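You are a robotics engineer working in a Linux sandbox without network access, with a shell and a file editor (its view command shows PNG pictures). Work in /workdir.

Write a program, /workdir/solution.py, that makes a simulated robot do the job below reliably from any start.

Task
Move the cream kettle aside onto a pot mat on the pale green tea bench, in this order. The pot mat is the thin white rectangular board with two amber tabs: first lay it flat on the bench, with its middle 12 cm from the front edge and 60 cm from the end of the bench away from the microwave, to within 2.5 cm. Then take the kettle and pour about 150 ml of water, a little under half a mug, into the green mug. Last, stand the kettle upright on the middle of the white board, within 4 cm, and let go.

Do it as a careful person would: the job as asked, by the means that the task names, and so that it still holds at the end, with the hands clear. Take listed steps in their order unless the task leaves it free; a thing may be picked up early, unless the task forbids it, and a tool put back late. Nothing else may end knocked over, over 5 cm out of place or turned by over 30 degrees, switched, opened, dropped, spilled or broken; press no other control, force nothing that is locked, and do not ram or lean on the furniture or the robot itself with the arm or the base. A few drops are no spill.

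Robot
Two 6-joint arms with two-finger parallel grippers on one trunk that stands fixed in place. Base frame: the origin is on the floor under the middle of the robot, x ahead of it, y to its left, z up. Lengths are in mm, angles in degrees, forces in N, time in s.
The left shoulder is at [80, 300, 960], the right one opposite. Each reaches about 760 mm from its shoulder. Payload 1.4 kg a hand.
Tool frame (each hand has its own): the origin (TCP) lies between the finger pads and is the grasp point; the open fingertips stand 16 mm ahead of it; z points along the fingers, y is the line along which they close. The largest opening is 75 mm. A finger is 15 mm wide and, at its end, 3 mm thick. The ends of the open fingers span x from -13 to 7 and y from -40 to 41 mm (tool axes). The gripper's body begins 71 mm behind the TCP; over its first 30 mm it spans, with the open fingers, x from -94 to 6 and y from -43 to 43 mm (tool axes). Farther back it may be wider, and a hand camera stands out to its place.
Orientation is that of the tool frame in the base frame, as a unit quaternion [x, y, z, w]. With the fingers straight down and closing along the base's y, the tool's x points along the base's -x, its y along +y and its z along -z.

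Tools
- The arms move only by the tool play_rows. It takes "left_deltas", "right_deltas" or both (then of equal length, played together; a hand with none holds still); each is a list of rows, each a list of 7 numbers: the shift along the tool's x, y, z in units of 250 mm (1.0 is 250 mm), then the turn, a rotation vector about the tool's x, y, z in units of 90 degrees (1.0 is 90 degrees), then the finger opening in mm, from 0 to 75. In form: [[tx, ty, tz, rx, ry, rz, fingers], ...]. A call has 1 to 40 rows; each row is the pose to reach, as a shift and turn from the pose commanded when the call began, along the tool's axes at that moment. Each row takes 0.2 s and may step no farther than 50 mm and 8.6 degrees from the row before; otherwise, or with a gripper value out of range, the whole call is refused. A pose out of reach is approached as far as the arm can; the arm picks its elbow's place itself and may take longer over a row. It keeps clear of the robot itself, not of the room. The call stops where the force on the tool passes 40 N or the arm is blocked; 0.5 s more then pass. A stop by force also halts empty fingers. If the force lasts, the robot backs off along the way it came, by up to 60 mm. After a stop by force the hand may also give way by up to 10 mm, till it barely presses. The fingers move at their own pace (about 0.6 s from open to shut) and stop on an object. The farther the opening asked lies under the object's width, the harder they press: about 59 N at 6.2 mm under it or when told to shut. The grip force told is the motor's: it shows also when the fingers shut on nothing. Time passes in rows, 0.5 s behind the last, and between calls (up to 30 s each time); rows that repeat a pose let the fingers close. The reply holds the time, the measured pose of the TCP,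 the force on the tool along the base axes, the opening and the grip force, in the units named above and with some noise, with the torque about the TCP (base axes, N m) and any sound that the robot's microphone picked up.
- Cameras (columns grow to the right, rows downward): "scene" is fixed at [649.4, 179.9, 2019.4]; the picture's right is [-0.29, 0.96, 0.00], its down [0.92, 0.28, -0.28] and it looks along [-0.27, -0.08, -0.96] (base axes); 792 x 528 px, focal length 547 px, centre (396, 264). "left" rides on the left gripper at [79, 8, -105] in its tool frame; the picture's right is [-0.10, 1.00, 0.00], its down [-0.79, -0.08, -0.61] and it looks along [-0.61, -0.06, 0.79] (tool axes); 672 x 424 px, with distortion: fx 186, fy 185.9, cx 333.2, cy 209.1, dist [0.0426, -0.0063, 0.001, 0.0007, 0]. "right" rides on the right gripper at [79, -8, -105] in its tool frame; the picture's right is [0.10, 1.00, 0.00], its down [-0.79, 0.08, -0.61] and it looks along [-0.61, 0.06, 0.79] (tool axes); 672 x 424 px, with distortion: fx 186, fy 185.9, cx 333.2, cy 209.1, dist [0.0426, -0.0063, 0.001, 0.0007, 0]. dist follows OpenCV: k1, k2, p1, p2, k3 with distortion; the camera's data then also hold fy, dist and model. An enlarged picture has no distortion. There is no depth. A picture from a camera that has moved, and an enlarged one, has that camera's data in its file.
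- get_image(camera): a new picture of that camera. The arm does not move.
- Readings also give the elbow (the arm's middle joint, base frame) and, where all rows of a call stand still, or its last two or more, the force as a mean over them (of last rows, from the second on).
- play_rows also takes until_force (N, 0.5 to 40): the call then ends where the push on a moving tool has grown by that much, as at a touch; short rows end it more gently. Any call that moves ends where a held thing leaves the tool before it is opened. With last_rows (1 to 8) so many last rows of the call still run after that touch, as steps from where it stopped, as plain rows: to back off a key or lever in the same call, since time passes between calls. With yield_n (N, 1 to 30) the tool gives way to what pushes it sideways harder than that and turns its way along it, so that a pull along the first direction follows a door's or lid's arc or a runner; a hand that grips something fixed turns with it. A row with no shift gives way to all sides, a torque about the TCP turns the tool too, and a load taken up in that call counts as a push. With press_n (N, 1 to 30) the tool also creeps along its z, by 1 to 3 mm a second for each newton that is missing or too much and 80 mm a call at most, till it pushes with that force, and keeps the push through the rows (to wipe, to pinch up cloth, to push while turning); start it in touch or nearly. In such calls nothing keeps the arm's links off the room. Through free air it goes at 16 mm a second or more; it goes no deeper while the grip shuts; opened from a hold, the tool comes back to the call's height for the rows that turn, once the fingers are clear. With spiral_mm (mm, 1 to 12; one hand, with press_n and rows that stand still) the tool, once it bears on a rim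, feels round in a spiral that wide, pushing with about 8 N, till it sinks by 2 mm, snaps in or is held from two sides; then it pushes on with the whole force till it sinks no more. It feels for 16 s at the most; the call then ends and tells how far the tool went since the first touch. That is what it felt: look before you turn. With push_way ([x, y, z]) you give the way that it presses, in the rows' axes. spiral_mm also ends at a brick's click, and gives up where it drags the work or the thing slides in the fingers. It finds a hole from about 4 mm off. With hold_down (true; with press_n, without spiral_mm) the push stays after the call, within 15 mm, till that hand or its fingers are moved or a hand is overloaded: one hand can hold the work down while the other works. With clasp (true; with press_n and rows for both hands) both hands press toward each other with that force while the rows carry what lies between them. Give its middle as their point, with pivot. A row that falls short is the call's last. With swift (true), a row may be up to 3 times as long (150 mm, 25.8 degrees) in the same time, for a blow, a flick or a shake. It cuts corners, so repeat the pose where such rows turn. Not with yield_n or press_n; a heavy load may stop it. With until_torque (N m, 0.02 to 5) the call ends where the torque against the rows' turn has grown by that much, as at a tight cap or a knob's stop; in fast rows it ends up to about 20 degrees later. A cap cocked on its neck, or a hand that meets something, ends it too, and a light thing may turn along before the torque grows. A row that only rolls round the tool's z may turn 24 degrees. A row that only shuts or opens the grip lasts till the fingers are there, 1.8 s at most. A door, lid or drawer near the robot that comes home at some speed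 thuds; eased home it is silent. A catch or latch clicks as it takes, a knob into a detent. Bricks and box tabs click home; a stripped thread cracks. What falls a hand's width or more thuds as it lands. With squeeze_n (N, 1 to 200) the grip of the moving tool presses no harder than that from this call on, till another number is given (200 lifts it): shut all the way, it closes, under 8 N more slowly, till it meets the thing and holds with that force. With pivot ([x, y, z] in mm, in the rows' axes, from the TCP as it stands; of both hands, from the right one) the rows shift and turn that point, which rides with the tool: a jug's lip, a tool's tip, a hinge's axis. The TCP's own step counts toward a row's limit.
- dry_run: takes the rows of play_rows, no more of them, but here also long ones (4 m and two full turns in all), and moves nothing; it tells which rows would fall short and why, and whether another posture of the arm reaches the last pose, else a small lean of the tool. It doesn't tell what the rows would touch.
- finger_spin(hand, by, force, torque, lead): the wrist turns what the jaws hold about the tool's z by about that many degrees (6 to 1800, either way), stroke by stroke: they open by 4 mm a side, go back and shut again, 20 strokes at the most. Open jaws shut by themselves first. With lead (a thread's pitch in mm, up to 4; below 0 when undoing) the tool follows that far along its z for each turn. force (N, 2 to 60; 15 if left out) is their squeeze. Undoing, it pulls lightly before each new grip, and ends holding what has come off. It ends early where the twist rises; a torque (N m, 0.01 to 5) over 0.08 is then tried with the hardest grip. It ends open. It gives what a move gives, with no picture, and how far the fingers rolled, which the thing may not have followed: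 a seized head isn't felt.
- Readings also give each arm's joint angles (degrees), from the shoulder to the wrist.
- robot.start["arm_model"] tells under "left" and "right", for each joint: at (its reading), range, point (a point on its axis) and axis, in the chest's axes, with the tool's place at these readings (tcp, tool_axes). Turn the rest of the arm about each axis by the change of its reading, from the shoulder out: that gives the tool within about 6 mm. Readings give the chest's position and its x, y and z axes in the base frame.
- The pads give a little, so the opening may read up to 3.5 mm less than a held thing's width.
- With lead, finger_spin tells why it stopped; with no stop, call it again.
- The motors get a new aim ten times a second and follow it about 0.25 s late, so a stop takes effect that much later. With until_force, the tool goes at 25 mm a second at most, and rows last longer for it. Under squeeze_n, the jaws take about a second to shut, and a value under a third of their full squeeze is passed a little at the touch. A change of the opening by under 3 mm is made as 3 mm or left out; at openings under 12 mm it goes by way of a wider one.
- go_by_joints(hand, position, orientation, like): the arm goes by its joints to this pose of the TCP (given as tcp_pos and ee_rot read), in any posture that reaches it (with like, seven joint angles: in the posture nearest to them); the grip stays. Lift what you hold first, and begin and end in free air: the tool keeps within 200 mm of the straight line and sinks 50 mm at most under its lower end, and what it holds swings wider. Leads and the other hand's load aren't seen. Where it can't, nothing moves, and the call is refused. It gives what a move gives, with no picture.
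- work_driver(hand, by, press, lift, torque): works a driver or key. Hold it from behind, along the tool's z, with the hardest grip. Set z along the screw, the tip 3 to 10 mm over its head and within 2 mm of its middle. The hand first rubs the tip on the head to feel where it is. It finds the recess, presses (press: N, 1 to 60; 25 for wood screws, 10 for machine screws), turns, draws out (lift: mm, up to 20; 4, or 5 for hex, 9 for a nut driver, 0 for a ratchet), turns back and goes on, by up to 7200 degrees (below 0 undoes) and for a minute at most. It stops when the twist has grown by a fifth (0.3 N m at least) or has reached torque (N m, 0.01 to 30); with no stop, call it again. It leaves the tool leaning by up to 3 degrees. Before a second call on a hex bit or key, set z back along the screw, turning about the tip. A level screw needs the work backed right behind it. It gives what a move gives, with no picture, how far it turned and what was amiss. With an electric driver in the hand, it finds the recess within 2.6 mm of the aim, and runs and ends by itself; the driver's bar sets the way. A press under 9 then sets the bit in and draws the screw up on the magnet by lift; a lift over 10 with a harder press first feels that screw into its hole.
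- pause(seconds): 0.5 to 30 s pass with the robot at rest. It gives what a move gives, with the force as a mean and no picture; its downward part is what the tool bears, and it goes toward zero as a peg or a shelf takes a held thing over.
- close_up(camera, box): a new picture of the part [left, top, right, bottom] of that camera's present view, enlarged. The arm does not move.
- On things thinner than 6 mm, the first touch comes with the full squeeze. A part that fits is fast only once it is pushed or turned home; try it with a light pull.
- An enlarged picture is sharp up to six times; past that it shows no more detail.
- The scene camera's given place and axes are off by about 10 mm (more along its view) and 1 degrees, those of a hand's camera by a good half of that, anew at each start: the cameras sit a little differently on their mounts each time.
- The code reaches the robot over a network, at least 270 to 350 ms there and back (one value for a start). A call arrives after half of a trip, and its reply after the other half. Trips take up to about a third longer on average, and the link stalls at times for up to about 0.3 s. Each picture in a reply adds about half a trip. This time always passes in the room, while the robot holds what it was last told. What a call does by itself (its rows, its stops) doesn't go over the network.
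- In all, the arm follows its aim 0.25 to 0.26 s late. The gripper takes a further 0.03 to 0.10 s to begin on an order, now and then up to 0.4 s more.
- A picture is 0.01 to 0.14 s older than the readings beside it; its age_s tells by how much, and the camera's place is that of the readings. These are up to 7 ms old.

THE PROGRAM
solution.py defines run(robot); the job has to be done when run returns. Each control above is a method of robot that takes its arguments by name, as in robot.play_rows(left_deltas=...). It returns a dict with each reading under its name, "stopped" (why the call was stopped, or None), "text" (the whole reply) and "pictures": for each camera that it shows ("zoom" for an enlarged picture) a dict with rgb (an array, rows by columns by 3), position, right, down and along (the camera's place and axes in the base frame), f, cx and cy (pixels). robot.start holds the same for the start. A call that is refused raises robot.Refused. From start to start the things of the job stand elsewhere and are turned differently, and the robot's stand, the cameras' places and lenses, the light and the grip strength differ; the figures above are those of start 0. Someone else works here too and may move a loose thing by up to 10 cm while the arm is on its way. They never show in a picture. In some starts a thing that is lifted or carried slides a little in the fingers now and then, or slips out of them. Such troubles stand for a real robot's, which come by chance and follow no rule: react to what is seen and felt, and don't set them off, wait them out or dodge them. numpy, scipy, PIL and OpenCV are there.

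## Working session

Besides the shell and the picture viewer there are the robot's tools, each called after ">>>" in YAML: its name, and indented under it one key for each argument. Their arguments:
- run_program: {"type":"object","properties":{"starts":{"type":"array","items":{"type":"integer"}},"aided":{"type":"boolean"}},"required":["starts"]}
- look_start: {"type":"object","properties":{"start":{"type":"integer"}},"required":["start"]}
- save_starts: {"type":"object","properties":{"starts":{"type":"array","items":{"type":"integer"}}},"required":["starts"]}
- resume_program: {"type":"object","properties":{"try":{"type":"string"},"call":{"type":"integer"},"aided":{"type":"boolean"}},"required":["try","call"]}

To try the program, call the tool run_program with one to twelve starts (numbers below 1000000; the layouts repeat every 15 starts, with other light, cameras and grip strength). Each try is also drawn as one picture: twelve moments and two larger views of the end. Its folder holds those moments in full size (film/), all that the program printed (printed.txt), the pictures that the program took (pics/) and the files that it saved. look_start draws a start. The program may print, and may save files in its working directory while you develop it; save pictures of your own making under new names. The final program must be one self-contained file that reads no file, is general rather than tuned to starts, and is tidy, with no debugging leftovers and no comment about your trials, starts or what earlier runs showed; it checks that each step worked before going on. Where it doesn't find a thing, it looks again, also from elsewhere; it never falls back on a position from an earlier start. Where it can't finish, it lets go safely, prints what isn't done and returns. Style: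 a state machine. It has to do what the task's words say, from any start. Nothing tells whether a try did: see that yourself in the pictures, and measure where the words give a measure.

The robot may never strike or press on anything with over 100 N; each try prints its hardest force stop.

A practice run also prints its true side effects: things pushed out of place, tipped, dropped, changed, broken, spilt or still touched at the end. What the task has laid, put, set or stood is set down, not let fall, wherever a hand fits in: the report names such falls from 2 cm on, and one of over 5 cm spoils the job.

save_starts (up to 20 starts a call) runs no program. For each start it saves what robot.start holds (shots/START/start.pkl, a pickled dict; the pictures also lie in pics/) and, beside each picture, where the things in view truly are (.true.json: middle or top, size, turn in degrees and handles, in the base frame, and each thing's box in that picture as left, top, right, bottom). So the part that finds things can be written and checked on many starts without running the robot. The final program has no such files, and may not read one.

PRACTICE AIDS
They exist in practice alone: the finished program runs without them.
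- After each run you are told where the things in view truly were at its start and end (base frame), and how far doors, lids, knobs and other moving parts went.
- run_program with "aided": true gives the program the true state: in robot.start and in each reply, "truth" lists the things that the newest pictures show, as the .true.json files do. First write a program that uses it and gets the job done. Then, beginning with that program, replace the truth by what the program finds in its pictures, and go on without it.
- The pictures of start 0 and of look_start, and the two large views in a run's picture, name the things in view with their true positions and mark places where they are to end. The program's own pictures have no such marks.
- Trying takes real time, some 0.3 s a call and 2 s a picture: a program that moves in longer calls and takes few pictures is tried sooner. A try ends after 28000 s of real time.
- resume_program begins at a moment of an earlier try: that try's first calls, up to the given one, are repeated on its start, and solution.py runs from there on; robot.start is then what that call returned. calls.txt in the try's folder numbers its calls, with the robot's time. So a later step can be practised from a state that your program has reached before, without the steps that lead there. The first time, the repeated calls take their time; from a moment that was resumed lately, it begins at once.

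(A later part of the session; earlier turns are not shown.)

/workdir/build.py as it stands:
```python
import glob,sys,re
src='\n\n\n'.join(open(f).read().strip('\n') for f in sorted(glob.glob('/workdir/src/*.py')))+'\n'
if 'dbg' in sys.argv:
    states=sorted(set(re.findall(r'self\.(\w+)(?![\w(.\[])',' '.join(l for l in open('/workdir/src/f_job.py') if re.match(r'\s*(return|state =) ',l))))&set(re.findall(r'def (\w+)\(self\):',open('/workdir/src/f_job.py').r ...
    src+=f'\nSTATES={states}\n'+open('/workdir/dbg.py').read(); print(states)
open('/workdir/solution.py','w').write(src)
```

```bash
cd /workdir; ls runs | tail -40 | tr '\n' ' '; echo; for r in 052_start102 053_start102 053_start108 058_start102; do echo == $r; grep -n -i -E "left the tool|stopped|slip|thud" runs/$r/calls.txt | cut -c1-260 | head -5; done; head -5 runs/058_start102/calls.txt | cut -c1-250
```

```text
045_start54 045_start56 046_start54 047_start54 048_start54 049_start11 050_start11 051_start57 051_start58 051_start59 051_start63 051_start67 051_start70 052_start100 052_start101 052_start102 052_start103 052_start104 052_start105 052_start106 052_start107 052_start108 052_start109 053_start102 053_start105 053_start106 053_start108 054_start102 055_start105 056_start108 057_start108 058_start102 058_start108 059_start111 059_start114 059_start116 059_start117 059_start118 059_start123 059_start124 
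== 052_start102
== 053_start102
== 053_start108
== 058_start102
1 7.2 s play_rows
2 7.5 s get_image
3 8.1 s get_image
4 17.2 s play_rows
5 19.8 s play_rows
```

```bash
cd /workdir; cat runs/053_start102/printed.txt | cut -c1-260 | grep -v '^\s*$' | head -40; echo; cat runs/058_start102/printed.txt | cut -c1-260 | grep -v '^\s*$' | head -22
```

```text
3 7.2 [survey] mat true [-67. -80.] yaw -90.0 est [-63.1 -86.5] Mat@s2:0.81/119 Mat@r3:0.76/80 Bench@r3:0.57/115
12 32.0 [slide_mat] mat true [ 0. 10.] yaw -90.0 Mat@s6:0.79/87 Mat@s6:0.79/87
16 48.8 [survey] mat true [ 0. 10.] yaw -90.0 est [4.2 4.6] Mat@s14:0.82/122 Mat@r15:0.80/122 Bench@r15:0.59/115
17 48.8 [find_mug] mug err [-12.8  -2.7] Mug@s17:0.54/83
19 59.5 [find_kettle] K [688. 118. 916.] est-true [-12.1  -1.4   7.5] [-0.   0.  -0.2] tcp-in-K [-187.5  -88.5  158.7] gap 52.1 Kettle@s18:0.64/183
28 71.9 [approach] K [690.7 115.8 915.9] est-true [ -2.1 -12.6  -5.4] [-8.1 -1.4 -1.5] tcp-in-K [  14.1 -116.9  105.4] gap 52.1 Kettle@l20:0.75/150 Kettle@l22:0.79/135 Kettle@l24:0.73/111
30 74.0 [grip] K [690.7 118.8 915.9] est-true [ -2.  -12.6  -7.3] [-8.2  0.7  0.1] tcp-in-K [  12.3 -124.3  103.5] gap 21.1 seat [  12.3 -124.3  103.5] [-8.1 -0.2 -2.4] grip 59.3 trk [-1.4 -3.  -4.5] lead 14 gap 21.1 Kettle@l30:0.61/47
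   >> 31 80.3 ['stopped in row 19 (left hand): the held thing left the tool; the commanded pose is now the measured one']
31 80.3 [lift] lip true [246.7 235.  114.8] est [ 22.2 191.5 426.8] tilt 0.1 rot err [ 18.7 -22.8  97. ] seat [120.2 -59.8 437.3] [ 13.4 -29.1  92.4] grip 46.3 trk [0. 0. 0.] lead 0 gap 0.0
Step 'lift' failed: the kettle slipped out.
34 87.0 [recover] 
44 121.5 [find_kettle] K [685.2 111.2 915.9] est-true [ 3.5 -5.  -7.3] [ -4.1   9.1 120.8] tcp-in-K [ 125.2 -191.9  476.8] gap 52.1 Kettle@s35:0.39/184! Kettle@l36:--! Kettle@r38:0.38/110! Kettle@r40:0.39/148! Kettle@r42:0.38/56! Kettle@s44:0.39/184!
Step 'find_kettle' failed: the kettle was not found.
44 121.5 [give_up] 
Not done: pour the water; stand the kettle on the mat.
END 121.5 level 0.0 peak 0 todo ['pour the water', 'stand the kettle on the mat'] {'survey': 2, 'find_kettle': 2}

3 7.2 [survey] mat true [-67. -80.] yaw -90.0 est [-63.1 -87.8] Mat@s2:0.81/119 Mat@r3:0.76/80 Bench@r3:0.58/114
11 30.2 [slide_mat] mat true [-1. 12.] yaw -90.0 Mat@s6:0.79/87 Mat@s6:0.79/87
15 46.8 [survey] mat true [-1. 12.] yaw -90.0 est [2.9 5.9] Mat@s13:0.82/122 Mat@r14:0.80/122 Bench@r14:0.58/115
16 46.8 [find_mug] mug err [-12.7  -1.8] Mug@s16:0.55/83
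18 56.7 [find_kettle] K [688. 118. 916.] yaw 0 est-true [-11.9  -0.7   6.9] [-0.   0.  -0.1] seen [-175.7   36.3   51.6] e 105 gap 52.1 Kettle@s17:0.65/183
22 62.8 [approach] K [688. 118. 916.] yaw 0 est-true [ -1.9 -16.1  -5.5] [-8.4 -0.6  2.1] seen [-26.9  14.    6.6] e 68 gap 52.1 Kettle@l19:0.75/151 Kettle@l21:0.79/136
23 62.8 [grip] K [688. 118. 916.] yaw 0 est-true [  0.7 -15.   -5.6] [-8.4 -1.1  1.1] seen [-26.7  12.5   6.8] e 68 gap 52.1 Kettle@l23:0.73/113
28 72.5 [turn_kettle] K [690.8 122.8 916.2] yaw -13 est-true [ -2.1 -19.9  -5.8] [-8.4  1.2 -0.9] seen [-27.7  13.7   1.8] e 84 gap 52.4
33 78.2 [grip] K [691.2 122.1 916. ] yaw -10 est-true [ -3.9 -13.8  -6.7] [-8.   1.1  0.7] seen [12.5 -1.1  0.9] e 65 gap 21.1 seat [  11.9 -124.7  111.8] [-8.3 -1.3 -2.2] grip 60.2 trk [-2.3 -4.4  2.7] lead 10 gap 21.1 Kettle@l29:0.76/112 Kettle@l33:0.61/48
34 87.8 [lift] lip true [-58.2 -51.7 121. ] est [-59.8 -33.2 141.3] tilt 54.1 rot err [ 2.5 -0.8  0.7] seat [  10.5 -134.6  110.5] [-5.8 -1.9 -2.3] grip 60.3 trk [-4.6  0.3  2.8] lead 39 gap 20.5
38 99.1 [line_up] lip true [-59.2 -51.  121.1] est [-59.2 -32.8 142.4] tilt 53.8 rot err [ 2.3 -0.6  0.4] trk [-4.6  0.3  3.1] lead 39 gap 20.5 bearing -62 view [  36.1   25.    43.    35.2   37.1 -100.3]
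41 103.3 [aim] mug err [-10.6   3.7] lip true [-68.7 -27.7  63.9] est [-66.4 -25.   64.5] tilt 51.1 rot err [0.2 0.5 0.5] Mug@s39:0.46/29 Mug@r40:0.58/82 Kettle@s39:0.72/140 Kettle@r40:0.64/57
43 103.3 [aim] mug err [-12.5   0. ] lip true [-68.7 -28.3  62.9] est [-67.2 -24.8  63. ] tilt 51.4 rot err [0.4 0.4 0.3] Mug@s42:0.50/29 Mug@r43:0.60/82 Kettle@s42:0.68/127 Kettle@r43:0.69/106
45 103.3 [gauge] level 0.0 Mug@r44:0.70/82 W 12.0:0.028 seen 4.0 Mug@s45:0.53/29 W blind
46 114.4 [pour] lip true [-66.7 -30.1  60.5] est [-64.  -27.2  60.2] tilt 52.1 rot err [0.4 0.6 0.1] trk [-2.7 -0.8  1.8] lead 35 gap 20.5 peak 67.0
48 114.4 [aim] mug err [-12.1  -0.8] lip true [-66.7 -30.1  60.5] est [-64.  -27.   61.1] tilt 52.1 rot err [ 0.6  0.3 -0.1] Mug@s47:0.50/29 Mug@r48:0.59/82 Kettle@s47:0.69/126 Kettle@r48:0.70/106
50 114.4 [gauge] level 0.0 Mug@r49:0.71/82 W 10.5:0.019 seen 4.0 Mug@s50:0.54/29 W blind
51 125.3 [pour] lip true [-62.  -29.5  62. ] est [-64.3 -26.3  61.6] tilt 50.8 rot err [-0.2 -1.2  1.3] trk [-3.8  0.1  0.8] lead 35 gap 20.2 peak 70.5
53 125.3 [aim] mug err [-13.4  -1.2] lip true [-62.  -30.1  60.9] est [-60.4 -27.   59.8] tilt 51.1 rot err [0.1 0.  0.1] Mug@s52:0.50/29 Mug@r53:0.60/82 Kettle@s52:0.70/126 Kettle@r53:0.69/104
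55 125.3 [gauge] level 0.0 Mug@r54:0.70/82 W 9.5:0.019 seen 4.0 Mug@s55:0.54/29 W blind
56 136.1 [pour] lip true [-65.3 -28.1  67. ] est [-64.4 -25.5  64.9] tilt 50.8 rot err [-0.1  0.2  0.1] trk [-2.6 -0.6  3.6] lead 36 gap 20.2 peak 74.2
58 136.1 [aim] mug err [-12.1  -0.5] lip true [-65.3 -28.1  67. ] est [-63.9 -25.2  67.1] tilt 50.8 rot err [0.3 0.1 0.2] Mug@s57:0.50/29 Mug@r58:0.60/82 Kettle@s57:0.70/126 Kettle@r58:0.70/80
```

```bash
cd /workdir; python3 build.py; cp solution.py tmp/solution_060.py; rm -rf tmp/src_060; cp -r src tmp/src_060; python3 -m pyflakes solution.py 2>&1 | head; wc solution.py; grep -n "print(" solution.py
```

```text
python3.13: No module named pyflakes
 1279  7410 59997 solution.py
823:                print(f"Step '{name}' failed: {trouble}.")
825:        print("Not done: " + "; ".join(self.to_do) + "." if self.to_do else "All done.")
```

>>> run_program:
  starts: [125,126,127,128,129,130,131,132,133,134,135,136]

```text
start 125: the program ran to its end; ended at 216 s after 86 calls; force stops 0; side effects: none; picture: runs/060_start125/film.png
truly, at the start (base frame, mm): place mat blank middle [455.0, -251.0, 902.0], turned -90.0 degrees; tea bench top [608.0, 150.0, 900.0], turned -90.0 degrees; kettle middle [688.0, 137.0, 1014.0], turned -90.0 degrees; mug middle [456.0, 331.0, 947.0], turned 135.0 degrees; microwave timer dial middle [438.0, 467.0, 997.0], turned to 0.0 degrees (shut 0.0, open 300.0); teaspoon middle [416.0, -470.0, 907.0], turned -90.0 degrees; microwave power dial middle [438.0, 467.0, 1094.0], turned to 180.0 degrees (shut 0.0, open 180.0); kitchen scale tare button middle [488.0, -505.0, 919.0], slid to -0.0 (shut 0.0, open 2.0); kettle switch middle [591.0, 113.0, 938.0], turned to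 0.0 degrees (shut 0.0, open 14.0); kitchen scale middle [574.0, -450.0, 909.0], turned -90.0 degrees; tea bench first drawer middle [511.0, 480.0, 797.0], slid to 0.0 (shut 0.0, open 320.0); kettle lid middle [689.0, 165.0, 1115.0], turned to -0.0 degrees (shut 0.0, open 82.0); kettle base middle [688.0, 168.0, 911.0], turned -90.0 degrees; microwave door middle [466.0, 696.0, 1041.0], turned to 0.0 degrees (shut 0.0, open 100.0)
truly, at the end (base frame, mm): place mat blank middle [454.0, -4.0, 902.0], turned -91.0 degrees; tea bench top [608.0, 150.0, 900.0], turned -90.0 degrees; kettle middle [446.0, -27.0, 1002.0], turned -96.0 degrees; mug middle [456.0, 331.0, 947.0], turned 135.0 degrees; kettle switch middle [348.0, -40.0, 926.0], turned to 0.0 degrees (shut 0.0, open 14.0); kettle lid middle [450.0, 1.0, 1103.0], turned to -0.0 degrees (shut 0.0, open 82.0); teaspoon middle [416.0, -470.0, 907.0], turned -90.0 degrees; kitchen scale tare button middle [488.0, -505.0, 919.0], slid to -0.0 (shut 0.0, open 2.0); toaster browning dial middle [586.0, -180.0, 938.0], turned to 100.0 degrees (shut 0.0, open 250.0); tea bench second drawer middle [511.0, -180.0, 797.0], slid to 0.0 (shut 0.0, open 320.0); kitchen scale middle [574.0, -450.0, 909.0], turned -90.0 degrees; toaster lever middle [695.0, -150.0, 1026.0], slid to -0.0 (shut 0.0, open 76.0); toaster middle [726.0, -150.0, 995.0], turned -90.0 degrees
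truly, parts that move: microwave timer dial turns from 0 (shut) to 300 (open) degrees: 0 at the start, 0 to 0 on the way, 0 at the end; microwave power dial turns from 0 (shut) to 180 (open) degrees: 180 at the start, 180 to 180 on the way, 180 at the end; kitchen scale tare button slides from 0 (shut) to 2 (open) mm: -0 at the start, -0 to -0 on the way, -0 at the end; kettle switch turns from 0 (shut) to 14 (open) degrees: 0 at the start, 0 to 0 on the way, 0 at the end; tea bench first drawer slides from 0 (shut) to 320 (open) mm: 0 at the start, 0 to 0 on the way, 0 at the end; kettle lid turns from 0 (shut) to 82 (open) degrees: -0 at the start, -0 to -0 on the way, -0 at the end; microwave door turns from 0 (shut) to 100 (open) degrees: 0 at the start, 0 to 0 on the way, 0 at the end; toaster browning dial turns from 0 (shut) to 250 (open) degrees: 100 at the start, 100 to 100 on the way, 100 at the end
All done.

start 126: the program ran to its end; ended at 202 s after 81 calls; force stops 0; side effects: none; picture: runs/060_start126/film.png
truly, at the start (base frame, mm): place mat blank middle [424.0, -221.0, 902.0], turned -90.0 degrees; tea bench top [608.0, 100.0, 900.0], turned -90.0 degrees; kettle middle [688.0, 87.0, 1014.0], turned -90.0 degrees; mug middle [481.0, 261.0, 947.0], turned 175.0 degrees; microwave timer dial middle [438.0, 417.0, 997.0], turned to 0.0 degrees (shut 0.0, open 300.0); teaspoon middle [345.0, -520.0, 907.0], turned -90.0 degrees; microwave power dial middle [438.0, 417.0, 1094.0], turned to 180.0 degrees (shut 0.0, open 180.0); kitchen scale tare button middle [417.0, -555.0, 919.0], slid to -0.0 (shut 0.0, open 2.0); kitchen scale middle [503.0, -500.0, 909.0], turned -90.0 degrees; tea bench first drawer middle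 [511.0, 430.0, 797.0], slid to 0.0 (shut 0.0, open 320.0); toaster browning dial middle [515.0, -230.0, 938.0], turned to 100.0 degrees (shut 0.0, open 250.0); microwave door middle [466.0, 646.0, 1041.0], turned to 0.0 degrees (shut 0.0, open 100.0); kettle switch middle [591.0, 63.0, 938.0], turned to 0.0 degrees (shut 0.0, open 14.0); toaster cancel button middle [518.0, -170.0, 938.0], slid to -0.0 (shut 0.0, open 2.0); tea bench second drawer middle [511.0, -230.0, 797.0], slid to 0.0 (shut 0.0, open 320.0); kitchen door lever middle [-31.0, 563.0, 1021.0], turned to -0.0 degrees (shut 0.0, open 40.0)
truly, at the end (base frame, mm): place mat blank middle [456.0, -54.0, 902.0], turned -91.0 degrees; tea bench top [608.0, 100.0, 900.0], turned -90.0 degrees; kettle middle [448.0, -80.0, 1002.0], turned -98.0 degrees; mug middle [481.0, 261.0, 947.0], turned 175.0 degrees; kettle switch middle [349.0, -91.0, 926.0], turned to 0.0 degrees (shut 0.0, open 14.0); kettle lid middle [452.0, -52.0, 1103.0], turned to -0.0 degrees (shut 0.0, open 82.0); teaspoon middle [345.0, -520.0, 907.0], turned -90.0 degrees; toaster cancel button middle [518.0, -170.0, 938.0], slid to -0.0 (shut 0.0, open 2.0); kitchen scale tare button middle [417.0, -555.0, 919.0], slid to -0.0 (shut 0.0, open 2.0); kitchen scale middle [503.0, -500.0, 909.0], turned -90.0 degrees; toaster lever middle [624.0, -200.0, 1026.0], slid to -0.0 (shut 0.0, open 76.0); tea bench second drawer middle [511.0, -230.0, 797.0], slid to 0.0 (shut 0.0, open 320.0); toaster middle [655.0, -200.0, 995.0], turned -90.0 degrees
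truly, parts that move: microwave timer dial turns from 0 (shut) to 300 (open) degrees: 0 at the start, 0 to 0 on the way, 0 at the end; microwave power dial turns from 0 (shut) to 180 (open) degrees: 180 at the start, 180 to 180 on the way, 180 at the end; kitchen scale tare button slides from 0 (shut) to 2 (open) mm: -0 at the start, -0 to -0 on the way, -0 at the end; tea bench first drawer slides from 0 (shut) to 320 (open) mm: 0 at the start, 0 to 0 on the way, 0 at the end; toaster browning dial turns from 0 (shut) to 250 (open) degrees: 100 at the start, 100 to 100 on the way, 100 at the end; microwave door turns from 0 (shut) to 100 (open) degrees: 0 at the start, 0 to 0 on the way, 0 at the end; kettle switch turns from 0 (shut) to 14 (open) degrees: 0 at the start, 0 to 0 on the way, 0 at the end; toaster cancel button slides from 0 (shut) to 2 (open) mm: -0 at the start, -0 to -0 on the way, -0 at the end
All done.

start 127: the program ran to its end; ended at 196 s after 82 calls; force stops 0; side effects: none; picture: runs/060_start127/film.png
truly, at the start (base frame, mm): place mat blank middle [386.0, -129.0, 902.0], turned -90.0 degrees; tea bench top [608.0, 200.0, 900.0], turned -90.0 degrees; kettle middle [688.0, 187.0, 1014.0], turned -90.0 degrees; mug middle [410.0, 287.0, 947.0], turned -102.0 degrees; teaspoon middle [370.0, -390.0, 907.0], turned -90.0 degrees; kitchen scale tare button middle [442.0, -425.0, 919.0], slid to -0.0 (shut 0.0, open 2.0); microwave timer dial middle [438.0, 517.0, 997.0], turned to 0.0 degrees (shut 0.0, open 300.0); microwave power dial middle [438.0, 517.0, 1094.0], turned to 180.0 degrees (shut 0.0, open 180.0); kitchen scale middle [528.0, -370.0, 909.0], turned -90.0 degrees; kettle switch middle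 [591.0, 163.0, 938.0], turned to 0.0 degrees (shut 0.0, open 14.0); tea bench first drawer middle [511.0, 530.0, 797.0], slid to 0.0 (shut 0.0, open 320.0); kettle lid middle [689.0, 215.0, 1115.0], turned to -0.0 degrees (shut 0.0, open 82.0); kettle base middle [688.0, 218.0, 911.0], turned -90.0 degrees; toaster cancel button middle [543.0, -40.0, 938.0], slid to -0.0 (shut 0.0, open 2.0)
truly, at the end (base frame, mm): place mat blank middle [447.0, 61.0, 902.0], turned -90.0 degrees; tea bench top [608.0, 200.0, 900.0], turned -90.0 degrees; kettle middle [436.0, 38.0, 1002.0], turned -103.0 degrees; mug middle [410.0, 287.0, 947.0], turned -102.0 degrees; kettle switch middle [337.0, 36.0, 926.0], turned to 0.0 degrees (shut 0.0, open 14.0); kettle lid middle [443.0, 66.0, 1103.0], turned to -0.0 degrees (shut 0.0, open 82.0); teaspoon middle [370.0, -390.0, 907.0], turned -90.0 degrees; kitchen scale tare button middle [442.0, -425.0, 919.0], slid to -0.0 (shut 0.0, open 2.0); toaster cancel button middle [543.0, -40.0, 938.0], slid to -0.0 (shut 0.0, open 2.0); toaster browning dial middle [540.0, -100.0, 938.0], turned to 100.0 degrees (shut 0.0, open 250.0); kitchen scale middle [528.0, -370.0, 909.0], turned -90.0 degrees; toaster lever middle [649.0, -70.0, 1026.0], slid to -0.0 (shut 0.0, open 76.0); tea bench second drawer middle [511.0, -130.0, 797.0], slid to 0.0 (shut 0.0, open 320.0); toaster middle [680.0, -70.0, 995.0], turned -90.0 degrees
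truly, parts that move: kitchen scale tare button slides from 0 (shut) to 2 (open) mm: -0 at the start, -0 to -0 on the way, -0 at the end; microwave timer dial turns from 0 (shut) to 300 (open) degrees: 0 at the start, 0 to 0 on the way, 0 at the end; microwave power dial turns from 0 (shut) to 180 (open) degrees: 180 at the start, 180 to 180 on the way, 180 at the end; kettle switch turns from 0 (shut) to 14 (open) degrees: 0 at the start, 0 to 0 on the way, 0 at the end; tea bench first drawer slides from 0 (shut) to 320 (open) mm: 0 at the start, 0 to 0 on the way, 0 at the end; kettle lid turns from 0 (shut) to 82 (open) degrees: -0 at the start, -0 to -0 on the way, -0 at the end; toaster cancel button slides from 0 (shut) to 2 (open) mm: -0 at the start, -0 to -0 on the way, -0 at the end; toaster browning dial turns from 0 (shut) to 250 (open) degrees: 100 at the start, 100 to 100 on the way, 100 at the end
All done.

start 128: the program ran to its end; ended at 114 s after 43 calls; force stops 0; side effects: kettle tipped; spilled 297 ml or g; kettle was dropped, not set down; kettle doesn't lie flat; something was spilt; picture: runs/060_start128/film.png
truly, at the start (base frame, mm): place mat blank middle [509.0, -142.0, 902.0], turned -90.0 degrees; tea bench top [608.0, 150.0, 900.0], turned -90.0 degrees; kettle middle [688.0, 137.0, 1014.0], turned -90.0 degrees; mug middle [478.0, 182.0, 947.0], turned -109.0 degrees; microwave timer dial middle [438.0, 467.0, 997.0], turned to 0.0 degrees (shut 0.0, open 300.0); microwave power dial middle [438.0, 467.0, 1094.0], turned to 180.0 degrees (shut 0.0, open 180.0); teaspoon middle [423.0, -470.0, 907.0], turned -90.0 degrees; kitchen scale tare button middle [495.0, -505.0, 919.0], slid to -0.0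 (shut 0.0, open 2.0); kettle switch middle [591.0, 113.0, 938.0], turned to 0.0 degrees (shut 0.0, open 14.0); tea bench first drawer middle [511.0, 480.0, 797.0], slid to 0.0 (shut 0.0, open 320.0); kitchen scale middle [581.0, -450.0, 909.0], turned -90.0 degrees; kettle lid middle [689.0, 165.0, 1115.0], turned to -0.0 degrees (shut 0.0, open 82.0); kettle base middle [688.0, 168.0, 911.0], turned -90.0 degrees; microwave door middle [466.0, 696.0, 1041.0], turned to 0.0 degrees (shut 0.0, open 100.0)
truly, at the end (base frame, mm): place mat blank middle [455.0, -5.0, 902.0], turned -91.0 degrees; tea bench top [608.0, 150.0, 900.0], turned -90.0 degrees; kettle middle [419.0, -134.0, 957.0], turned -128.0 degrees; mug middle [478.0, 182.0, 947.0], turned -109.0 degrees; teaspoon middle [423.0, -470.0, 907.0], turned -90.0 degrees; kitchen scale tare button middle [495.0, -505.0, 919.0], slid to -0.0 (shut 0.0, open 2.0); kettle switch middle [327.0, -148.0, 1041.0], turned to -0.0 degrees (shut 0.0, open 14.0); kitchen scale middle [581.0, -450.0, 909.0], turned -90.0 degrees; kettle lid middle [529.0, -181.0, 956.0], turned to 15.5 degrees (shut 0.0, open 82.0); toaster browning dial middle [593.0, -180.0, 938.0], turned to 100.1 degrees (shut 0.0, open 250.0)
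truly, parts that move: microwave timer dial turns from 0 (shut) to 300 (open) degrees: 0 at the start, 0 to 0 on the way, 0 at the end; microwave power dial turns from 0 (shut) to 180 (open) degrees: 180 at the start, 180 to 180 on the way, 180 at the end; kitchen scale tare button slides from 0 (shut) to 2 (open) mm: -0 at the start, -0 to -0 on the way, -0 at the end; kettle switch turns from 0 (shut) to 14 (open) degrees: 0 at the start, 0 to 0 on the way, -0 at the end; tea bench first drawer slides from 0 (shut) to 320 (open) mm: 0 at the start, 0 to 0 on the way, 0 at the end; kettle lid turns from 0 (shut) to 82 (open) degrees: -0 at the start, -0 to 30.6 on the way, 15.5 at the end; microwave door turns from 0 (shut) to 100 (open) degrees: 0 at the start, 0 to 0 on the way, 0 at the end; toaster browning dial turns from 0 (shut) to 250 (open) degrees: 100 at the start, 99.1 to 100.1 on the way, 100.1 at the end
Step 'hover' failed: the kettle slipped out.
Step 'recover' failed: the left arm does not reach [ 279.  126. 1501.].
Not done: pour the water; stand the kettle on the mat.

start 129: the program ran to its end; ended at 200 s after 82 calls; force stops 0; side effects: none; picture: runs/060_start129/film.png
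truly, at the start (base frame, mm): place mat blank middle [388.0, -215.0, 902.0], turned -90.0 degrees; tea bench top [608.0, 100.0, 900.0], turned -90.0 degrees; kettle middle [688.0, 87.0, 1014.0], turned -90.0 degrees; mug middle [401.0, 304.0, 947.0], turned 119.0 degrees; microwave timer dial middle [438.0, 417.0, 997.0], turned to 0.0 degrees (shut 0.0, open 300.0); teaspoon middle [370.0, -466.0, 907.0], turned -90.0 degrees; microwave power dial middle [438.0, 417.0, 1094.0], turned to 180.0 degrees (shut 0.0, open 180.0); kitchen scale tare button middle [442.0, -501.0, 919.0], slid to -0.0 (shut 0.0, open 2.0); kitchen scale middle [528.0, -446.0, 909.0], turned -90.0 degrees; tea bench first drawer middle [511.0, 430.0, 797.0], slid to 0.0 (shut 0.0, open 320.0); microwave door middle [466.0, 646.0, 1041.0], turned to 0.0 degrees (shut 0.0, open 100.0); kettle switch middle [591.0, 63.0, 938.0], turned to 0.0 degrees (shut 0.0, open 14.0); kitchen door lever middle [-31.0, 563.0, 1021.0], turned to -0.0 degrees (shut 0.0, open 40.0); toaster browning dial middle [540.0, -176.0, 938.0], turned to 100.0 degrees (shut 0.0, open 250.0); tea bench second drawer middle [511.0, -230.0, 797.0], slid to 0.0 (shut 0.0, open 320.0); kettle lid middle [689.0, 115.0, 1115.0], turned to -0.0 degrees (shut 0.0, open 82.0)
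truly, at the end (base frame, mm): place mat blank middle [436.0, -44.0, 902.0], turned -91.0 degrees; tea bench top [608.0, 100.0, 900.0], turned -90.0 degrees; kettle middle [432.0, -69.0, 1002.0], turned -97.0 degrees; mug middle [401.0, 304.0, 947.0], turned 119.0 degrees; kettle switch middle [333.0, -81.0, 926.0], turned to 0.0 degrees (shut 0.0, open 14.0); kettle lid middle [436.0, -41.0, 1103.0], turned to -0.0 degrees (shut 0.0, open 82.0); teaspoon middle [370.0, -466.0, 907.0], turned -90.0 degrees; kitchen scale tare button middle [442.0, -501.0, 919.0], slid to -0.0 (shut 0.0, open 2.0); toaster browning dial middle [540.0, -176.0, 938.0], turned to 100.0 degrees (shut 0.0, open 250.0); toaster cancel button middle [543.0, -116.0, 938.0], slid to -0.0 (shut 0.0, open 2.0); kitchen scale middle [528.0, -446.0, 909.0], turned -90.0 degrees; tea bench second drawer middle [511.0, -230.0, 797.0], slid to 0.0 (shut 0.0, open 320.0); toaster lever middle [649.0, -146.0, 1026.0], slid to -0.0 (shut 0.0, open 76.0); toaster middle [680.0, -146.0, 995.0], turned -90.0 degrees
truly, parts that move: microwave timer dial turns from 0 (shut) to 300 (open) degrees: 0 at the start, 0 to 0 on the way, 0 at the end; microwave power dial turns from 0 (shut) to 180 (open) degrees: 180 at the start, 180 to 180 on the way, 180 at the end; kitchen scale tare button slides from 0 (shut) to 2 (open) mm: -0 at the start, -0 to -0 on the way, -0 at the end; tea bench first drawer slides from 0 (shut) to 320 (open) mm: 0 at the start, 0 to 0 on the way, 0 at the end; microwave door turns from 0 (shut) to 100 (open) degrees: 0 at the start, 0 to 0 on the way, 0 at the end; kettle switch turns from 0 (shut) to 14 (open) degrees: 0 at the start, 0 to 0 on the way, 0 at the end; kitchen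 door lever turns from 0 (shut) to 40 (open) degrees: -0 at the start, -0 to -0 on the way, -0 at the end; toaster browning dial turns from 0 (shut) to 250 (open) degrees: 100 at the start, 100 to 100 on the way, 100 at the end
All done.

start 130: the program ran to its end; ended at 228 s after 95 calls; force stops 0; side effects: none; picture: runs/060_start130/film.png
truly, at the start (base frame, mm): place mat blank middle [500.0, -113.0, 902.0], turned -90.0 degrees; tea bench top [608.0, 200.0, 900.0], turned -90.0 degrees; kettle middle [688.0, 187.0, 1014.0], turned -90.0 degrees; mug middle [472.0, 335.0, 947.0], turned 75.0 degrees; teaspoon middle [416.0, -420.0, 907.0], turned -90.0 degrees; microwave timer dial middle [438.0, 517.0, 997.0], turned to 0.0 degrees (shut 0.0, open 300.0); microwave power dial middle [438.0, 517.0, 1094.0], turned to 180.0 degrees (shut 0.0, open 180.0); kitchen scale tare button middle [488.0, -455.0, 919.0], slid to -0.0 (shut 0.0, open 2.0); kettle switch middle [591.0, 163.0, 938.0], turned to 0.0 degrees (shut 0.0, open 14.0); kitchen scale middle [574.0, -400.0, 909.0], turned -90.0 degrees; tea bench first drawer middle [511.0, 530.0, 797.0], slid to 0.0 (shut 0.0, open 320.0); kettle lid middle [689.0, 215.0, 1115.0], turned to -0.0 degrees (shut 0.0, open 82.0); kettle base middle [688.0, 218.0, 911.0], turned -90.0 degrees
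truly, at the end (base frame, mm): place mat blank middle [453.0, 52.0, 902.0], turned -90.0 degrees; tea bench top [608.0, 200.0, 900.0], turned -90.0 degrees; kettle middle [448.0, 22.0, 1002.0], turned -101.0 degrees; mug middle [472.0, 335.0, 947.0], turned 75.0 degrees; kettle switch middle [348.0, 16.0, 926.0], turned to 0.0 degrees (shut 0.0, open 14.0); kettle lid middle [454.0, 49.0, 1103.0], turned to -0.0 degrees (shut 0.0, open 82.0); teaspoon middle [416.0, -420.0, 907.0], turned -90.0 degrees; kitchen scale tare button middle [488.0, -455.0, 919.0], slid to -0.0 (shut 0.0, open 2.0); toaster cancel button middle [589.0, -70.0, 938.0], slid to -0.0 (shut 0.0, open 2.0); toaster browning dial middle [586.0, -130.0, 938.0], turned to 100.0 degrees (shut 0.0, open 250.0); tea bench second drawer middle [511.0, -130.0, 797.0], slid to 0.0 (shut 0.0, open 320.0); kitchen scale middle [574.0, -400.0, 909.0], turned -90.0 degrees; toaster lever middle [695.0, -100.0, 1026.0], slid to -0.0 (shut 0.0, open 76.0); toaster middle [726.0, -100.0, 995.0], turned -90.0 degrees
truly, parts that move: microwave timer dial turns from 0 (shut) to 300 (open) degrees: 0 at the start, 0 to 0 on the way, 0 at the end; microwave power dial turns from 0 (shut) to 180 (open) degrees: 180 at the start, 180 to 180 on the way, 180 at the end; kitchen scale tare button slides from 0 (shut) to 2 (open) mm: -0 at the start, -0 to -0 on the way, -0 at the end; kettle switch turns from 0 (shut) to 14 (open) degrees: 0 at the start, 0 to 0 on the way, 0 at the end; tea bench first drawer slides from 0 (shut) to 320 (open) mm: 0 at the start, 0 to 0 on the way, 0 at the end; kettle lid turns from 0 (shut) to 82 (open) degrees: -0 at the start, -0 to -0 on the way, -0 at the end; toaster browning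 dial turns from 0 (shut) to 250 (open) degrees: 100 at the start, 100 to 100 on the way, 100 at the end; toaster cancel button slides from 0 (shut) to 2 (open) mm: -0 at the start, -0 to -0 on the way, -0 at the end
All done.

start 131: the program ran to its end; ended at 205 s after 86 calls; force stops 0; side effects: none; picture: runs/060_start131/film.png
truly, at the start (base frame, mm): place mat blank middle [419.0, -180.0, 902.0], turned -90.0 degrees; tea bench top [608.0, 100.0, 900.0], turned -90.0 degrees; kettle middle [688.0, 87.0, 1014.0], turned -90.0 degrees; mug middle [445.0, 179.0, 947.0], turned 7.0 degrees; microwave timer dial middle [438.0, 417.0, 997.0], turned to 0.0 degrees (shut 0.0, open 300.0); teaspoon middle [370.0, -460.0, 907.0], turned -90.0 degrees; microwave power dial middle [438.0, 417.0, 1094.0], turned to 180.0 degrees (shut 0.0, open 180.0); kitchen scale tare button middle [442.0, -495.0, 919.0], slid to -0.0 (shut 0.0, open 2.0); kitchen scale middle [528.0, -440.0, 909.0], turned -90.0 degrees; tea bench first drawer middle [511.0, 430.0, 797.0], slid to 0.0 (shut 0.0, open 320.0); microwave door middle [466.0, 646.0, 1041.0], turned to 0.0 degrees (shut 0.0, open 100.0); kettle switch middle [591.0, 63.0, 938.0], turned to 0.0 degrees (shut 0.0, open 14.0); tea bench second drawer middle [511.0, -230.0, 797.0], slid to 0.0 (shut 0.0, open 320.0); toaster browning dial middle [540.0, -170.0, 938.0], turned to 100.0 degrees (shut 0.0, open 250.0); kitchen door lever middle [-31.0, 563.0, 1021.0], turned to -0.0 degrees (shut 0.0, open 40.0); kettle lid middle [689.0, 115.0, 1115.0], turned to -0.0 degrees (shut 0.0, open 82.0)
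truly, at the end (base frame, mm): place mat blank middle [455.0, -48.0, 902.0], turned -91.0 degrees; tea bench top [608.0, 100.0, 900.0], turned -90.0 degrees; kettle middle [447.0, -71.0, 1002.0], turned -101.0 degrees; mug middle [445.0, 179.0, 947.0], turned 7.0 degrees; kettle switch middle [347.0, -77.0, 926.0], turned to 0.0 degrees (shut 0.0, open 14.0); kettle lid middle [453.0, -44.0, 1103.0], turned to -0.0 degrees (shut 0.0, open 82.0); teaspoon middle [370.0, -460.0, 907.0], turned -90.0 degrees; kitchen scale tare button middle [442.0, -495.0, 919.0], slid to -0.0 (shut 0.0, open 2.0); toaster browning dial middle [540.0, -170.0, 938.0], turned to 100.0 degrees (shut 0.0, open 250.0); toaster cancel button middle [543.0, -110.0, 938.0], slid to -0.0 (shut 0.0, open 2.0); kitchen scale middle [528.0, -440.0, 909.0], turned -90.0 degrees; tea bench second drawer middle [511.0, -230.0, 797.0], slid to 0.0 (shut 0.0, open 320.0); toaster lever middle [649.0, -140.0, 1026.0], slid to -0.0 (shut 0.0, open 76.0); toaster middle [680.0, -140.0, 995.0], turned -90.0 degrees
truly, parts that move: microwave timer dial turns from 0 (shut) to 300 (open) degrees: 0 at the start, 0 to 0 on the way, 0 at the end; microwave power dial turns from 0 (shut) to 180 (open) degrees: 180 at the start, 180 to 180 on the way, 180 at the end; kitchen scale tare button slides from 0 (shut) to 2 (open) mm: -0 at the start, -0 to -0 on the way, -0 at the end; tea bench first drawer slides from 0 (shut) to 320 (open) mm: 0 at the start, 0 to 0 on the way, 0 at the end; microwave door turns from 0 (shut) to 100 (open) degrees: 0 at the start, 0 to 0 on the way, 0 at the end; kettle switch turns from 0 (shut) to 14 (open) degrees: 0 at the start, 0 to 0 on the way, 0 at the end; tea bench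 second drawer slides from 0 (shut) to 320 (open) mm: 0 at the start, 0 to 0 on the way, 0 at the end; toaster browning dial turns from 0 (shut) to 250 (open) degrees: 100 at the start, 100 to 100 on the way, 100 at the end
All done.

start 132: the program ran to its end; ended at 210 s after 89 calls; force stops 0; side effects: none; picture: runs/060_start132/film.png
truly, at the start (base frame, mm): place mat blank middle [383.0, -130.0, 902.0], turned -90.0 degrees; tea bench top [608.0, 100.0, 900.0], turned -90.0 degrees; kettle middle [688.0, 87.0, 1014.0], turned -90.0 degrees; mug middle [425.0, 200.0, 947.0], turned 108.0 degrees; microwave timer dial middle [438.0, 417.0, 997.0], turned to 0.0 degrees (shut 0.0, open 300.0); teaspoon middle [370.0, -458.0, 907.0], turned -90.0 degrees; microwave power dial middle [438.0, 417.0, 1094.0], turned to 180.0 degrees (shut 0.0, open 180.0); kitchen scale tare button middle [442.0, -493.0, 919.0], slid to -0.0 (shut 0.0, open 2.0); kitchen scale middle [528.0, -438.0, 909.0], turned -90.0 degrees; tea bench first drawer middle [511.0, 430.0, 797.0], slid to 0.0 (shut 0.0, open 320.0); microwave door middle [466.0, 646.0, 1041.0], turned to 0.0 degrees (shut 0.0, open 100.0); kettle switch middle [591.0, 63.0, 938.0], turned to 0.0 degrees (shut 0.0, open 14.0); tea bench second drawer middle [511.0, -230.0, 797.0], slid to 0.0 (shut 0.0, open 320.0); toaster browning dial middle [540.0, -168.0, 938.0], turned to 100.0 degrees (shut 0.0, open 250.0); kitchen door lever middle [-31.0, 563.0, 1021.0], turned to -0.0 degrees (shut 0.0, open 40.0); kettle lid middle [689.0, 115.0, 1115.0], turned to -0.0 degrees (shut 0.0, open 82.0)
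truly, at the end (base frame, mm): place mat blank middle [447.0, -43.0, 902.0], turned -90.0 degrees; tea bench top [608.0, 100.0, 900.0], turned -90.0 degrees; kettle middle [436.0, -71.0, 1002.0], turned -105.0 degrees; mug middle [425.0, 200.0, 947.0], turned 108.0 degrees; kettle switch middle [336.0, -69.0, 926.0], turned to 0.0 degrees (shut 0.0, open 14.0); kettle lid middle [444.0, -44.0, 1103.0], turned to -0.0 degrees (shut 0.0, open 82.0); teaspoon middle [370.0, -458.0, 907.0], turned -90.0 degrees; kitchen scale tare button middle [442.0, -493.0, 919.0], slid to -0.0 (shut 0.0, open 2.0); toaster browning dial middle [540.0, -168.0, 938.0], turned to 100.0 degrees (shut 0.0, open 250.0); toaster cancel button middle [543.0, -108.0, 938.0], slid to -0.0 (shut 0.0, open 2.0); kitchen scale middle [528.0, -438.0, 909.0], turned -90.0 degrees; toaster lever middle [649.0, -138.0, 1026.0], slid to -0.0 (shut 0.0, open 76.0); tea bench second drawer middle [511.0, -230.0, 797.0], slid to 0.0 (shut 0.0, open 320.0); toaster middle [680.0, -138.0, 995.0], turned -90.0 degrees
truly, parts that move: microwave timer dial turns from 0 (shut) to 300 (open) degrees: 0 at the start, 0 to 0 on the way, 0 at the end; microwave power dial turns from 0 (shut) to 180 (open) degrees: 180 at the start, 180 to 180 on the way, 180 at the end; kitchen scale tare button slides from 0 (shut) to 2 (open) mm: -0 at the start, -0 to -0 on the way, -0 at the end; tea bench first drawer slides from 0 (shut) to 320 (open) mm: 0 at the start, 0 to 0 on the way, 0 at the end; microwave door turns from 0 (shut) to 100 (open) degrees: 0 at the start, 0 to 0 on the way, 0 at the end; kettle switch turns from 0 (shut) to 14 (open) degrees: 0 at the start, 0 to 0 on the way, 0 at the end; tea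 bench second drawer slides from 0 (shut) to 320 (open) mm: 0 at the start, 0 to 0 on the way, 0 at the end; toaster browning dial turns from 0 (shut) to 250 (open) degrees: 100 at the start, 100 to 100 on the way, 100 at the end
All done.

start 133: the program ran to its end; ended at 229 s after 91 calls; force stops 0; side effects: none; picture: runs/060_start133/film.png
truly, at the start (base frame, mm): place mat blank middle [472.0, -237.0, 902.0], turned -90.0 degrees; tea bench top [608.0, 100.0, 900.0], turned -90.0 degrees; kettle middle [688.0, 87.0, 1014.0], turned -90.0 degrees; mug middle [447.0, 234.0, 947.0], turned 135.0 degrees; microwave power dial middle [438.0, 417.0, 1094.0], turned to 180.0 degrees (shut 0.0, open 180.0); teaspoon middle [417.0, -520.0, 907.0], turned -90.0 degrees; kitchen scale tare button middle [489.0, -555.0, 919.0], slid to -0.0 (shut 0.0, open 2.0); tea bench first drawer middle [511.0, 430.0, 797.0], slid to 0.0 (shut 0.0, open 320.0); kitchen scale middle [575.0, -500.0, 909.0], turned -90.0 degrees; kettle switch middle [591.0, 63.0, 938.0], turned to 0.0 degrees (shut 0.0, open 14.0); microwave door middle [466.0, 646.0, 1041.0], turned to 0.0 degrees (shut 0.0, open 100.0); kitchen door lever middle [-31.0, 563.0, 1021.0], turned to -0.0 degrees (shut 0.0, open 40.0); tea bench second drawer middle [511.0, -230.0, 797.0], slid to 0.0 (shut 0.0, open 320.0); toaster browning dial middle [587.0, -230.0, 938.0], turned to 100.0 degrees (shut 0.0, open 250.0); kettle lid middle [689.0, 115.0, 1115.0], turned to -0.0 degrees (shut 0.0, open 82.0); kettle base middle [688.0, 118.0, 911.0], turned -90.0 degrees
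truly, at the end (base frame, mm): place mat blank middle [447.0, -53.0, 902.0], turned -92.0 degrees; tea bench top [608.0, 100.0, 900.0], turned -90.0 degrees; kettle middle [441.0, -79.0, 1002.0], turned -91.0 degrees; mug middle [447.0, 234.0, 947.0], turned 135.0 degrees; kettle switch middle [345.0, -102.0, 926.0], turned to 0.0 degrees (shut 0.0, open 14.0); kettle lid middle [442.0, -51.0, 1103.0], turned to -0.0 degrees (shut 0.0, open 82.0); teaspoon middle [417.0, -520.0, 907.0], turned -90.0 degrees; kitchen scale tare button middle [489.0, -555.0, 919.0], slid to -0.0 (shut 0.0, open 2.0); tea bench second drawer middle [511.0, -230.0, 797.0], slid to 0.0 (shut 0.0, open 320.0); kitchen scale middle [575.0, -500.0, 909.0], turned -90.0 degrees; toaster lever middle [696.0, -200.0, 1026.0], slid to -0.0 (shut 0.0, open 76.0); toaster middle [727.0, -200.0, 995.0], turned -90.0 degrees
truly, parts that move: microwave power dial turns from 0 (shut) to 180 (open) degrees: 180 at the start, 180 to 180 on the way, 180 at the end; kitchen scale tare button slides from 0 (shut) to 2 (open) mm: -0 at the start, -0 to -0 on the way, -0 at the end; tea bench first drawer slides from 0 (shut) to 320 (open) mm: 0 at the start, 0 to 0 on the way, 0 at the end; kettle switch turns from 0 (shut) to 14 (open) degrees: 0 at the start, 0 to 0 on the way, 0 at the end; microwave door turns from 0 (shut) to 100 (open) degrees: 0 at the start, 0 to 0 on the way, 0 at the end; kitchen door lever turns from 0 (shut) to 40 (open) degrees: -0 at the start, -0 to -0 on the way, -0 at the end; tea bench second drawer slides from 0 (shut) to 320 (open) mm: 0 at the start, 0 to 0 on the way, 0 at the end; toaster browning dial turns from 0 (shut) to 250 (open) degrees: 100 at the start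, 100 to 100 on the way, 100 at the end
All done.

start 134: the program ran to its end; ended at 217 s after 85 calls; force stops 0; side effects: none; picture: runs/060_start134/film.png
truly, at the start (base frame, mm): place mat blank middle [395.0, -211.0, 902.0], turned -90.0 degrees; tea bench top [608.0, 150.0, 900.0], turned -90.0 degrees; kettle middle [688.0, 137.0, 1014.0], turned -90.0 degrees; mug middle [494.0, 305.0, 947.0], turned -66.0 degrees; teaspoon middle [402.0, -470.0, 907.0], turned -90.0 degrees; microwave timer dial middle [438.0, 467.0, 997.0], turned to 0.0 degrees (shut 0.0, open 300.0); microwave power dial middle [438.0, 467.0, 1094.0], turned to 180.0 degrees (shut 0.0, open 180.0); kitchen scale tare button middle [474.0, -505.0, 919.0], slid to -0.0 (shut 0.0, open 2.0); kitchen scale middle [560.0, -450.0, 909.0], turned -90.0 degrees; kettle switch middle [591.0, 113.0, 938.0], turned to 0.0 degrees (shut 0.0, open 14.0); tea bench first drawer middle [511.0, 480.0, 797.0], slid to 0.0 (shut 0.0, open 320.0); kettle lid middle [689.0, 165.0, 1115.0], turned to -0.0 degrees (shut 0.0, open 82.0); kettle base middle [688.0, 168.0, 911.0], turned -90.0 degrees; microwave door middle [466.0, 696.0, 1041.0], turned to 0.0 degrees (shut 0.0, open 100.0)
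truly, at the end (base frame, mm): place mat blank middle [439.0, 4.0, 902.0], turned -91.0 degrees; tea bench top [608.0, 150.0, 900.0], turned -90.0 degrees; kettle middle [429.0, -21.0, 1002.0], turned -104.0 degrees; mug middle [494.0, 305.0, 947.0], turned -66.0 degrees; kettle switch middle [329.0, -21.0, 926.0], turned to 0.0 degrees (shut 0.0, open 14.0); kettle lid middle [436.0, 6.0, 1103.0], turned to -0.0 degrees (shut 0.0, open 82.0); teaspoon middle [402.0, -470.0, 907.0], turned -90.0 degrees; kitchen scale tare button middle [474.0, -505.0, 919.0], slid to -0.0 (shut 0.0, open 2.0); toaster cancel button middle [575.0, -120.0, 938.0], slid to -0.0 (shut 0.0, open 2.0); toaster browning dial middle [572.0, -180.0, 938.0], turned to 100.0 degrees (shut 0.0, open 250.0); kitchen scale middle [560.0, -450.0, 909.0], turned -90.0 degrees; tea bench second drawer middle [511.0, -180.0, 797.0], slid to 0.0 (shut 0.0, open 320.0); toaster lever middle [681.0, -150.0, 1026.0], slid to -0.0 (shut 0.0, open 76.0); toaster middle [712.0, -150.0, 995.0], turned -90.0 degrees
truly, parts that move: microwave timer dial turns from 0 (shut) to 300 (open) degrees: 0 at the start, 0 to 0 on the way, 0 at the end; microwave power dial turns from 0 (shut) to 180 (open) degrees: 180 at the start, 180 to 180 on the way, 180 at the end; kitchen scale tare button slides from 0 (shut) to 2 (open) mm: -0 at the start, -0 to -0 on the way, -0 at the end; kettle switch turns from 0 (shut) to 14 (open) degrees: 0 at the start, 0 to 0 on the way, 0 at the end; tea bench first drawer slides from 0 (shut) to 320 (open) mm: 0 at the start, 0 to 0 on the way, 0 at the end; kettle lid turns from 0 (shut) to 82 (open) degrees: -0 at the start, -0 to -0 on the way, -0 at the end; microwave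 door turns from 0 (shut) to 100 (open) degrees: 0 at the start, 0 to 0 on the way, 0 at the end; toaster browning dial turns from 0 (shut) to 250 (open) degrees: 100 at the start, 100 to 100 on the way, 100 at the end
All done.

start 135: the program ran to its end; ended at 229 s after 91 calls; force stops 0; side effects: none; picture: runs/060_start135/film.png
truly, at the start (base frame, mm): place mat blank middle [381.0, -196.0, 902.0], turned -90.0 degrees; tea bench top [608.0, 200.0, 900.0], turned -90.0 degrees; kettle middle [688.0, 187.0, 1014.0], turned -90.0 degrees; mug middle [435.0, 381.0, 947.0], turned 84.0 degrees; teaspoon middle [343.0, -420.0, 907.0], turned -90.0 degrees; kitchen scale tare button middle [415.0, -455.0, 919.0], slid to -0.0 (shut 0.0, open 2.0); microwave timer dial middle [438.0, 517.0, 997.0], turned to 0.0 degrees (shut 0.0, open 300.0); microwave power dial middle [438.0, 517.0, 1094.0], turned to 180.0 degrees (shut 0.0, open 180.0); kitchen scale middle [501.0, -400.0, 909.0], turned -90.0 degrees; kettle switch middle [591.0, 163.0, 938.0], turned to 0.0 degrees (shut 0.0, open 14.0); tea bench first drawer middle [511.0, 530.0, 797.0], slid to 0.0 (shut 0.0, open 320.0); kettle lid middle [689.0, 215.0, 1115.0], turned to -0.0 degrees (shut 0.0, open 82.0); kettle base middle [688.0, 218.0, 911.0], turned -90.0 degrees; toaster browning dial middle [513.0, -130.0, 938.0], turned to 100.0 degrees (shut 0.0, open 250.0); toaster cancel button middle [516.0, -70.0, 938.0], slid to -0.0 (shut 0.0, open 2.0)
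truly, at the end (base frame, mm): place mat blank middle [447.0, 39.0, 902.0], turned -92.0 degrees; tea bench top [608.0, 200.0, 900.0], turned -90.0 degrees; kettle middle [440.0, 8.0, 1002.0], turned -98.0 degrees; mug middle [435.0, 381.0, 947.0], turned 84.0 degrees; kettle switch middle [341.0, -2.0, 926.0], turned to 0.0 degrees (shut 0.0, open 14.0); kettle lid middle [445.0, 35.0, 1103.0], turned to -0.0 degrees (shut 0.0, open 82.0); teaspoon middle [343.0, -420.0, 907.0], turned -90.0 degrees; kitchen scale tare button middle [415.0, -455.0, 919.0], slid to -0.0 (shut 0.0, open 2.0); toaster cancel button middle [516.0, -70.0, 938.0], slid to -0.0 (shut 0.0, open 2.0); toaster browning dial middle [513.0, -130.0, 938.0], turned to 100.0 degrees (shut 0.0, open 250.0); kitchen scale middle [501.0, -400.0, 909.0], turned -90.0 degrees; toaster lever middle [622.0, -100.0, 1026.0], slid to -0.0 (shut 0.0, open 76.0); tea bench second drawer middle [511.0, -130.0, 797.0], slid to 0.0 (shut 0.0, open 320.0); toaster middle [653.0, -100.0, 995.0], turned -90.0 degrees
truly, parts that move: kitchen scale tare button slides from 0 (shut) to 2 (open) mm: -0 at the start, -0 to -0 on the way, -0 at the end; microwave timer dial turns from 0 (shut) to 300 (open) degrees: 0 at the start, 0 to 0 on the way, 0 at the end; microwave power dial turns from 0 (shut) to 180 (open) degrees: 180 at the start, 180 to 180 on the way, 180 at the end; kettle switch turns from 0 (shut) to 14 (open) degrees: 0 at the start, 0 to 0 on the way, 0 at the end; tea bench first drawer slides from 0 (shut) to 320 (open) mm: 0 at the start, 0 to 0 on the way, 0 at the end; kettle lid turns from 0 (shut) to 82 (open) degrees: -0 at the start, -0 to -0 on the way, -0 at the end; toaster browning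 dial turns from 0 (shut) to 250 (open) degrees: 100 at the start, 100 to 100 on the way, 100 at the end; toaster cancel button slides from 0 (shut) to 2 (open) mm: -0 at the start, -0 to -0 on the way, -0 at the end
All done.

start 136: the program ran to its end; ended at 217 s after 85 calls; force stops 0; side effects: none; picture: runs/060_start136/film.png
truly, at the start (base frame, mm): place mat blank middle [446.0, -35.0, 902.0], turned -90.0 degrees; tea bench top [608.0, 250.0, 900.0], turned -90.0 degrees; kettle middle [688.0, 237.0, 1014.0], turned -90.0 degrees; mug middle [474.0, 459.0, 947.0], turned 50.0 degrees; teaspoon middle [370.0, -340.0, 907.0], turned -90.0 degrees; kitchen scale tare button middle [442.0, -375.0, 919.0], slid to -0.0 (shut 0.0, open 2.0); microwave timer dial middle [438.0, 566.0, 997.0], turned to 0.0 degrees (shut 0.0, open 300.0); microwave power dial middle [438.0, 566.0, 1094.0], turned to 180.0 degrees (shut 0.0, open 180.0); kettle switch middle [591.0, 213.0, 938.0], turned to 0.0 degrees (shut 0.0, open 14.0); kitchen scale middle [528.0, -320.0, 909.0], turned -90.0 degrees; toaster cancel button middle [543.0, 10.0, 938.0], slid to -0.0 (shut 0.0, open 2.0); kettle lid middle [689.0, 265.0, 1115.0], turned to -0.0 degrees (shut 0.0, open 82.0); kettle base middle [688.0, 268.0, 911.0], turned -90.0 degrees; tea bench first drawer middle [511.0, 580.0, 797.0], slid to 0.0 (shut 0.0, open 320.0); toaster browning dial middle [540.0, -50.0, 938.0], turned to 100.0 degrees (shut 0.0, open 250.0)
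truly, at the end (base frame, mm): place mat blank middle [445.0, 96.0, 902.0], turned -91.0 degrees; tea bench top [608.0, 250.0, 900.0], turned -90.0 degrees; kettle middle [435.0, 66.0, 1002.0], turned -96.0 degrees; mug middle [474.0, 459.0, 947.0], turned 51.0 degrees; kettle switch middle [336.0, 51.0, 926.0], turned to 0.0 degrees (shut 0.0, open 14.0); kettle lid middle [438.0, 93.0, 1103.0], turned to -0.0 degrees (shut 0.0, open 82.0); teaspoon middle [370.0, -340.0, 907.0], turned -90.0 degrees; kitchen scale tare button middle [442.0, -375.0, 919.0], slid to -0.0 (shut 0.0, open 2.0); toaster cancel button middle [543.0, 10.0, 938.0], slid to -0.0 (shut 0.0, open 2.0); toaster browning dial middle [540.0, -50.0, 938.0], turned to 100.0 degrees (shut 0.0, open 250.0); kitchen scale middle [528.0, -320.0, 909.0], turned -90.0 degrees; tea bench second drawer middle [511.0, -80.0, 797.0], slid to 0.0 (shut 0.0, open 320.0); toaster lever middle [649.0, -20.0, 1026.0], slid to -0.0 (shut 0.0, open 76.0); toaster middle [680.0, -20.0, 995.0], turned -90.0 degrees
truly, parts that move: kitchen scale tare button slides from 0 (shut) to 2 (open) mm: -0 at the start, -0 to -0 on the way, -0 at the end; microwave timer dial turns from 0 (shut) to 300 (open) degrees: 0 at the start, 0 to 0 on the way, 0 at the end; microwave power dial turns from 0 (shut) to 180 (open) degrees: 180 at the start, 180 to 180 on the way, 180 at the end; kettle switch turns from 0 (shut) to 14 (open) degrees: 0 at the start, 0 to 0 on the way, 0 at the end; toaster cancel button slides from 0 (shut) to 2 (open) mm: -0 at the start, -0 to -0 on the way, -0 at the end; kettle lid turns from 0 (shut) to 82 (open) degrees: -0 at the start, -0 to -0 on the way, -0 at the end; tea bench first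 drawer slides from 0 (shut) to 320 (open) mm: 0 at the start, 0 to 0 on the way, 0 at the end; toaster browning dial turns from 0 (shut) to 250 (open) degrees: 100 at the start, 100 to 100 on the way, 100 at the end
All done.
```

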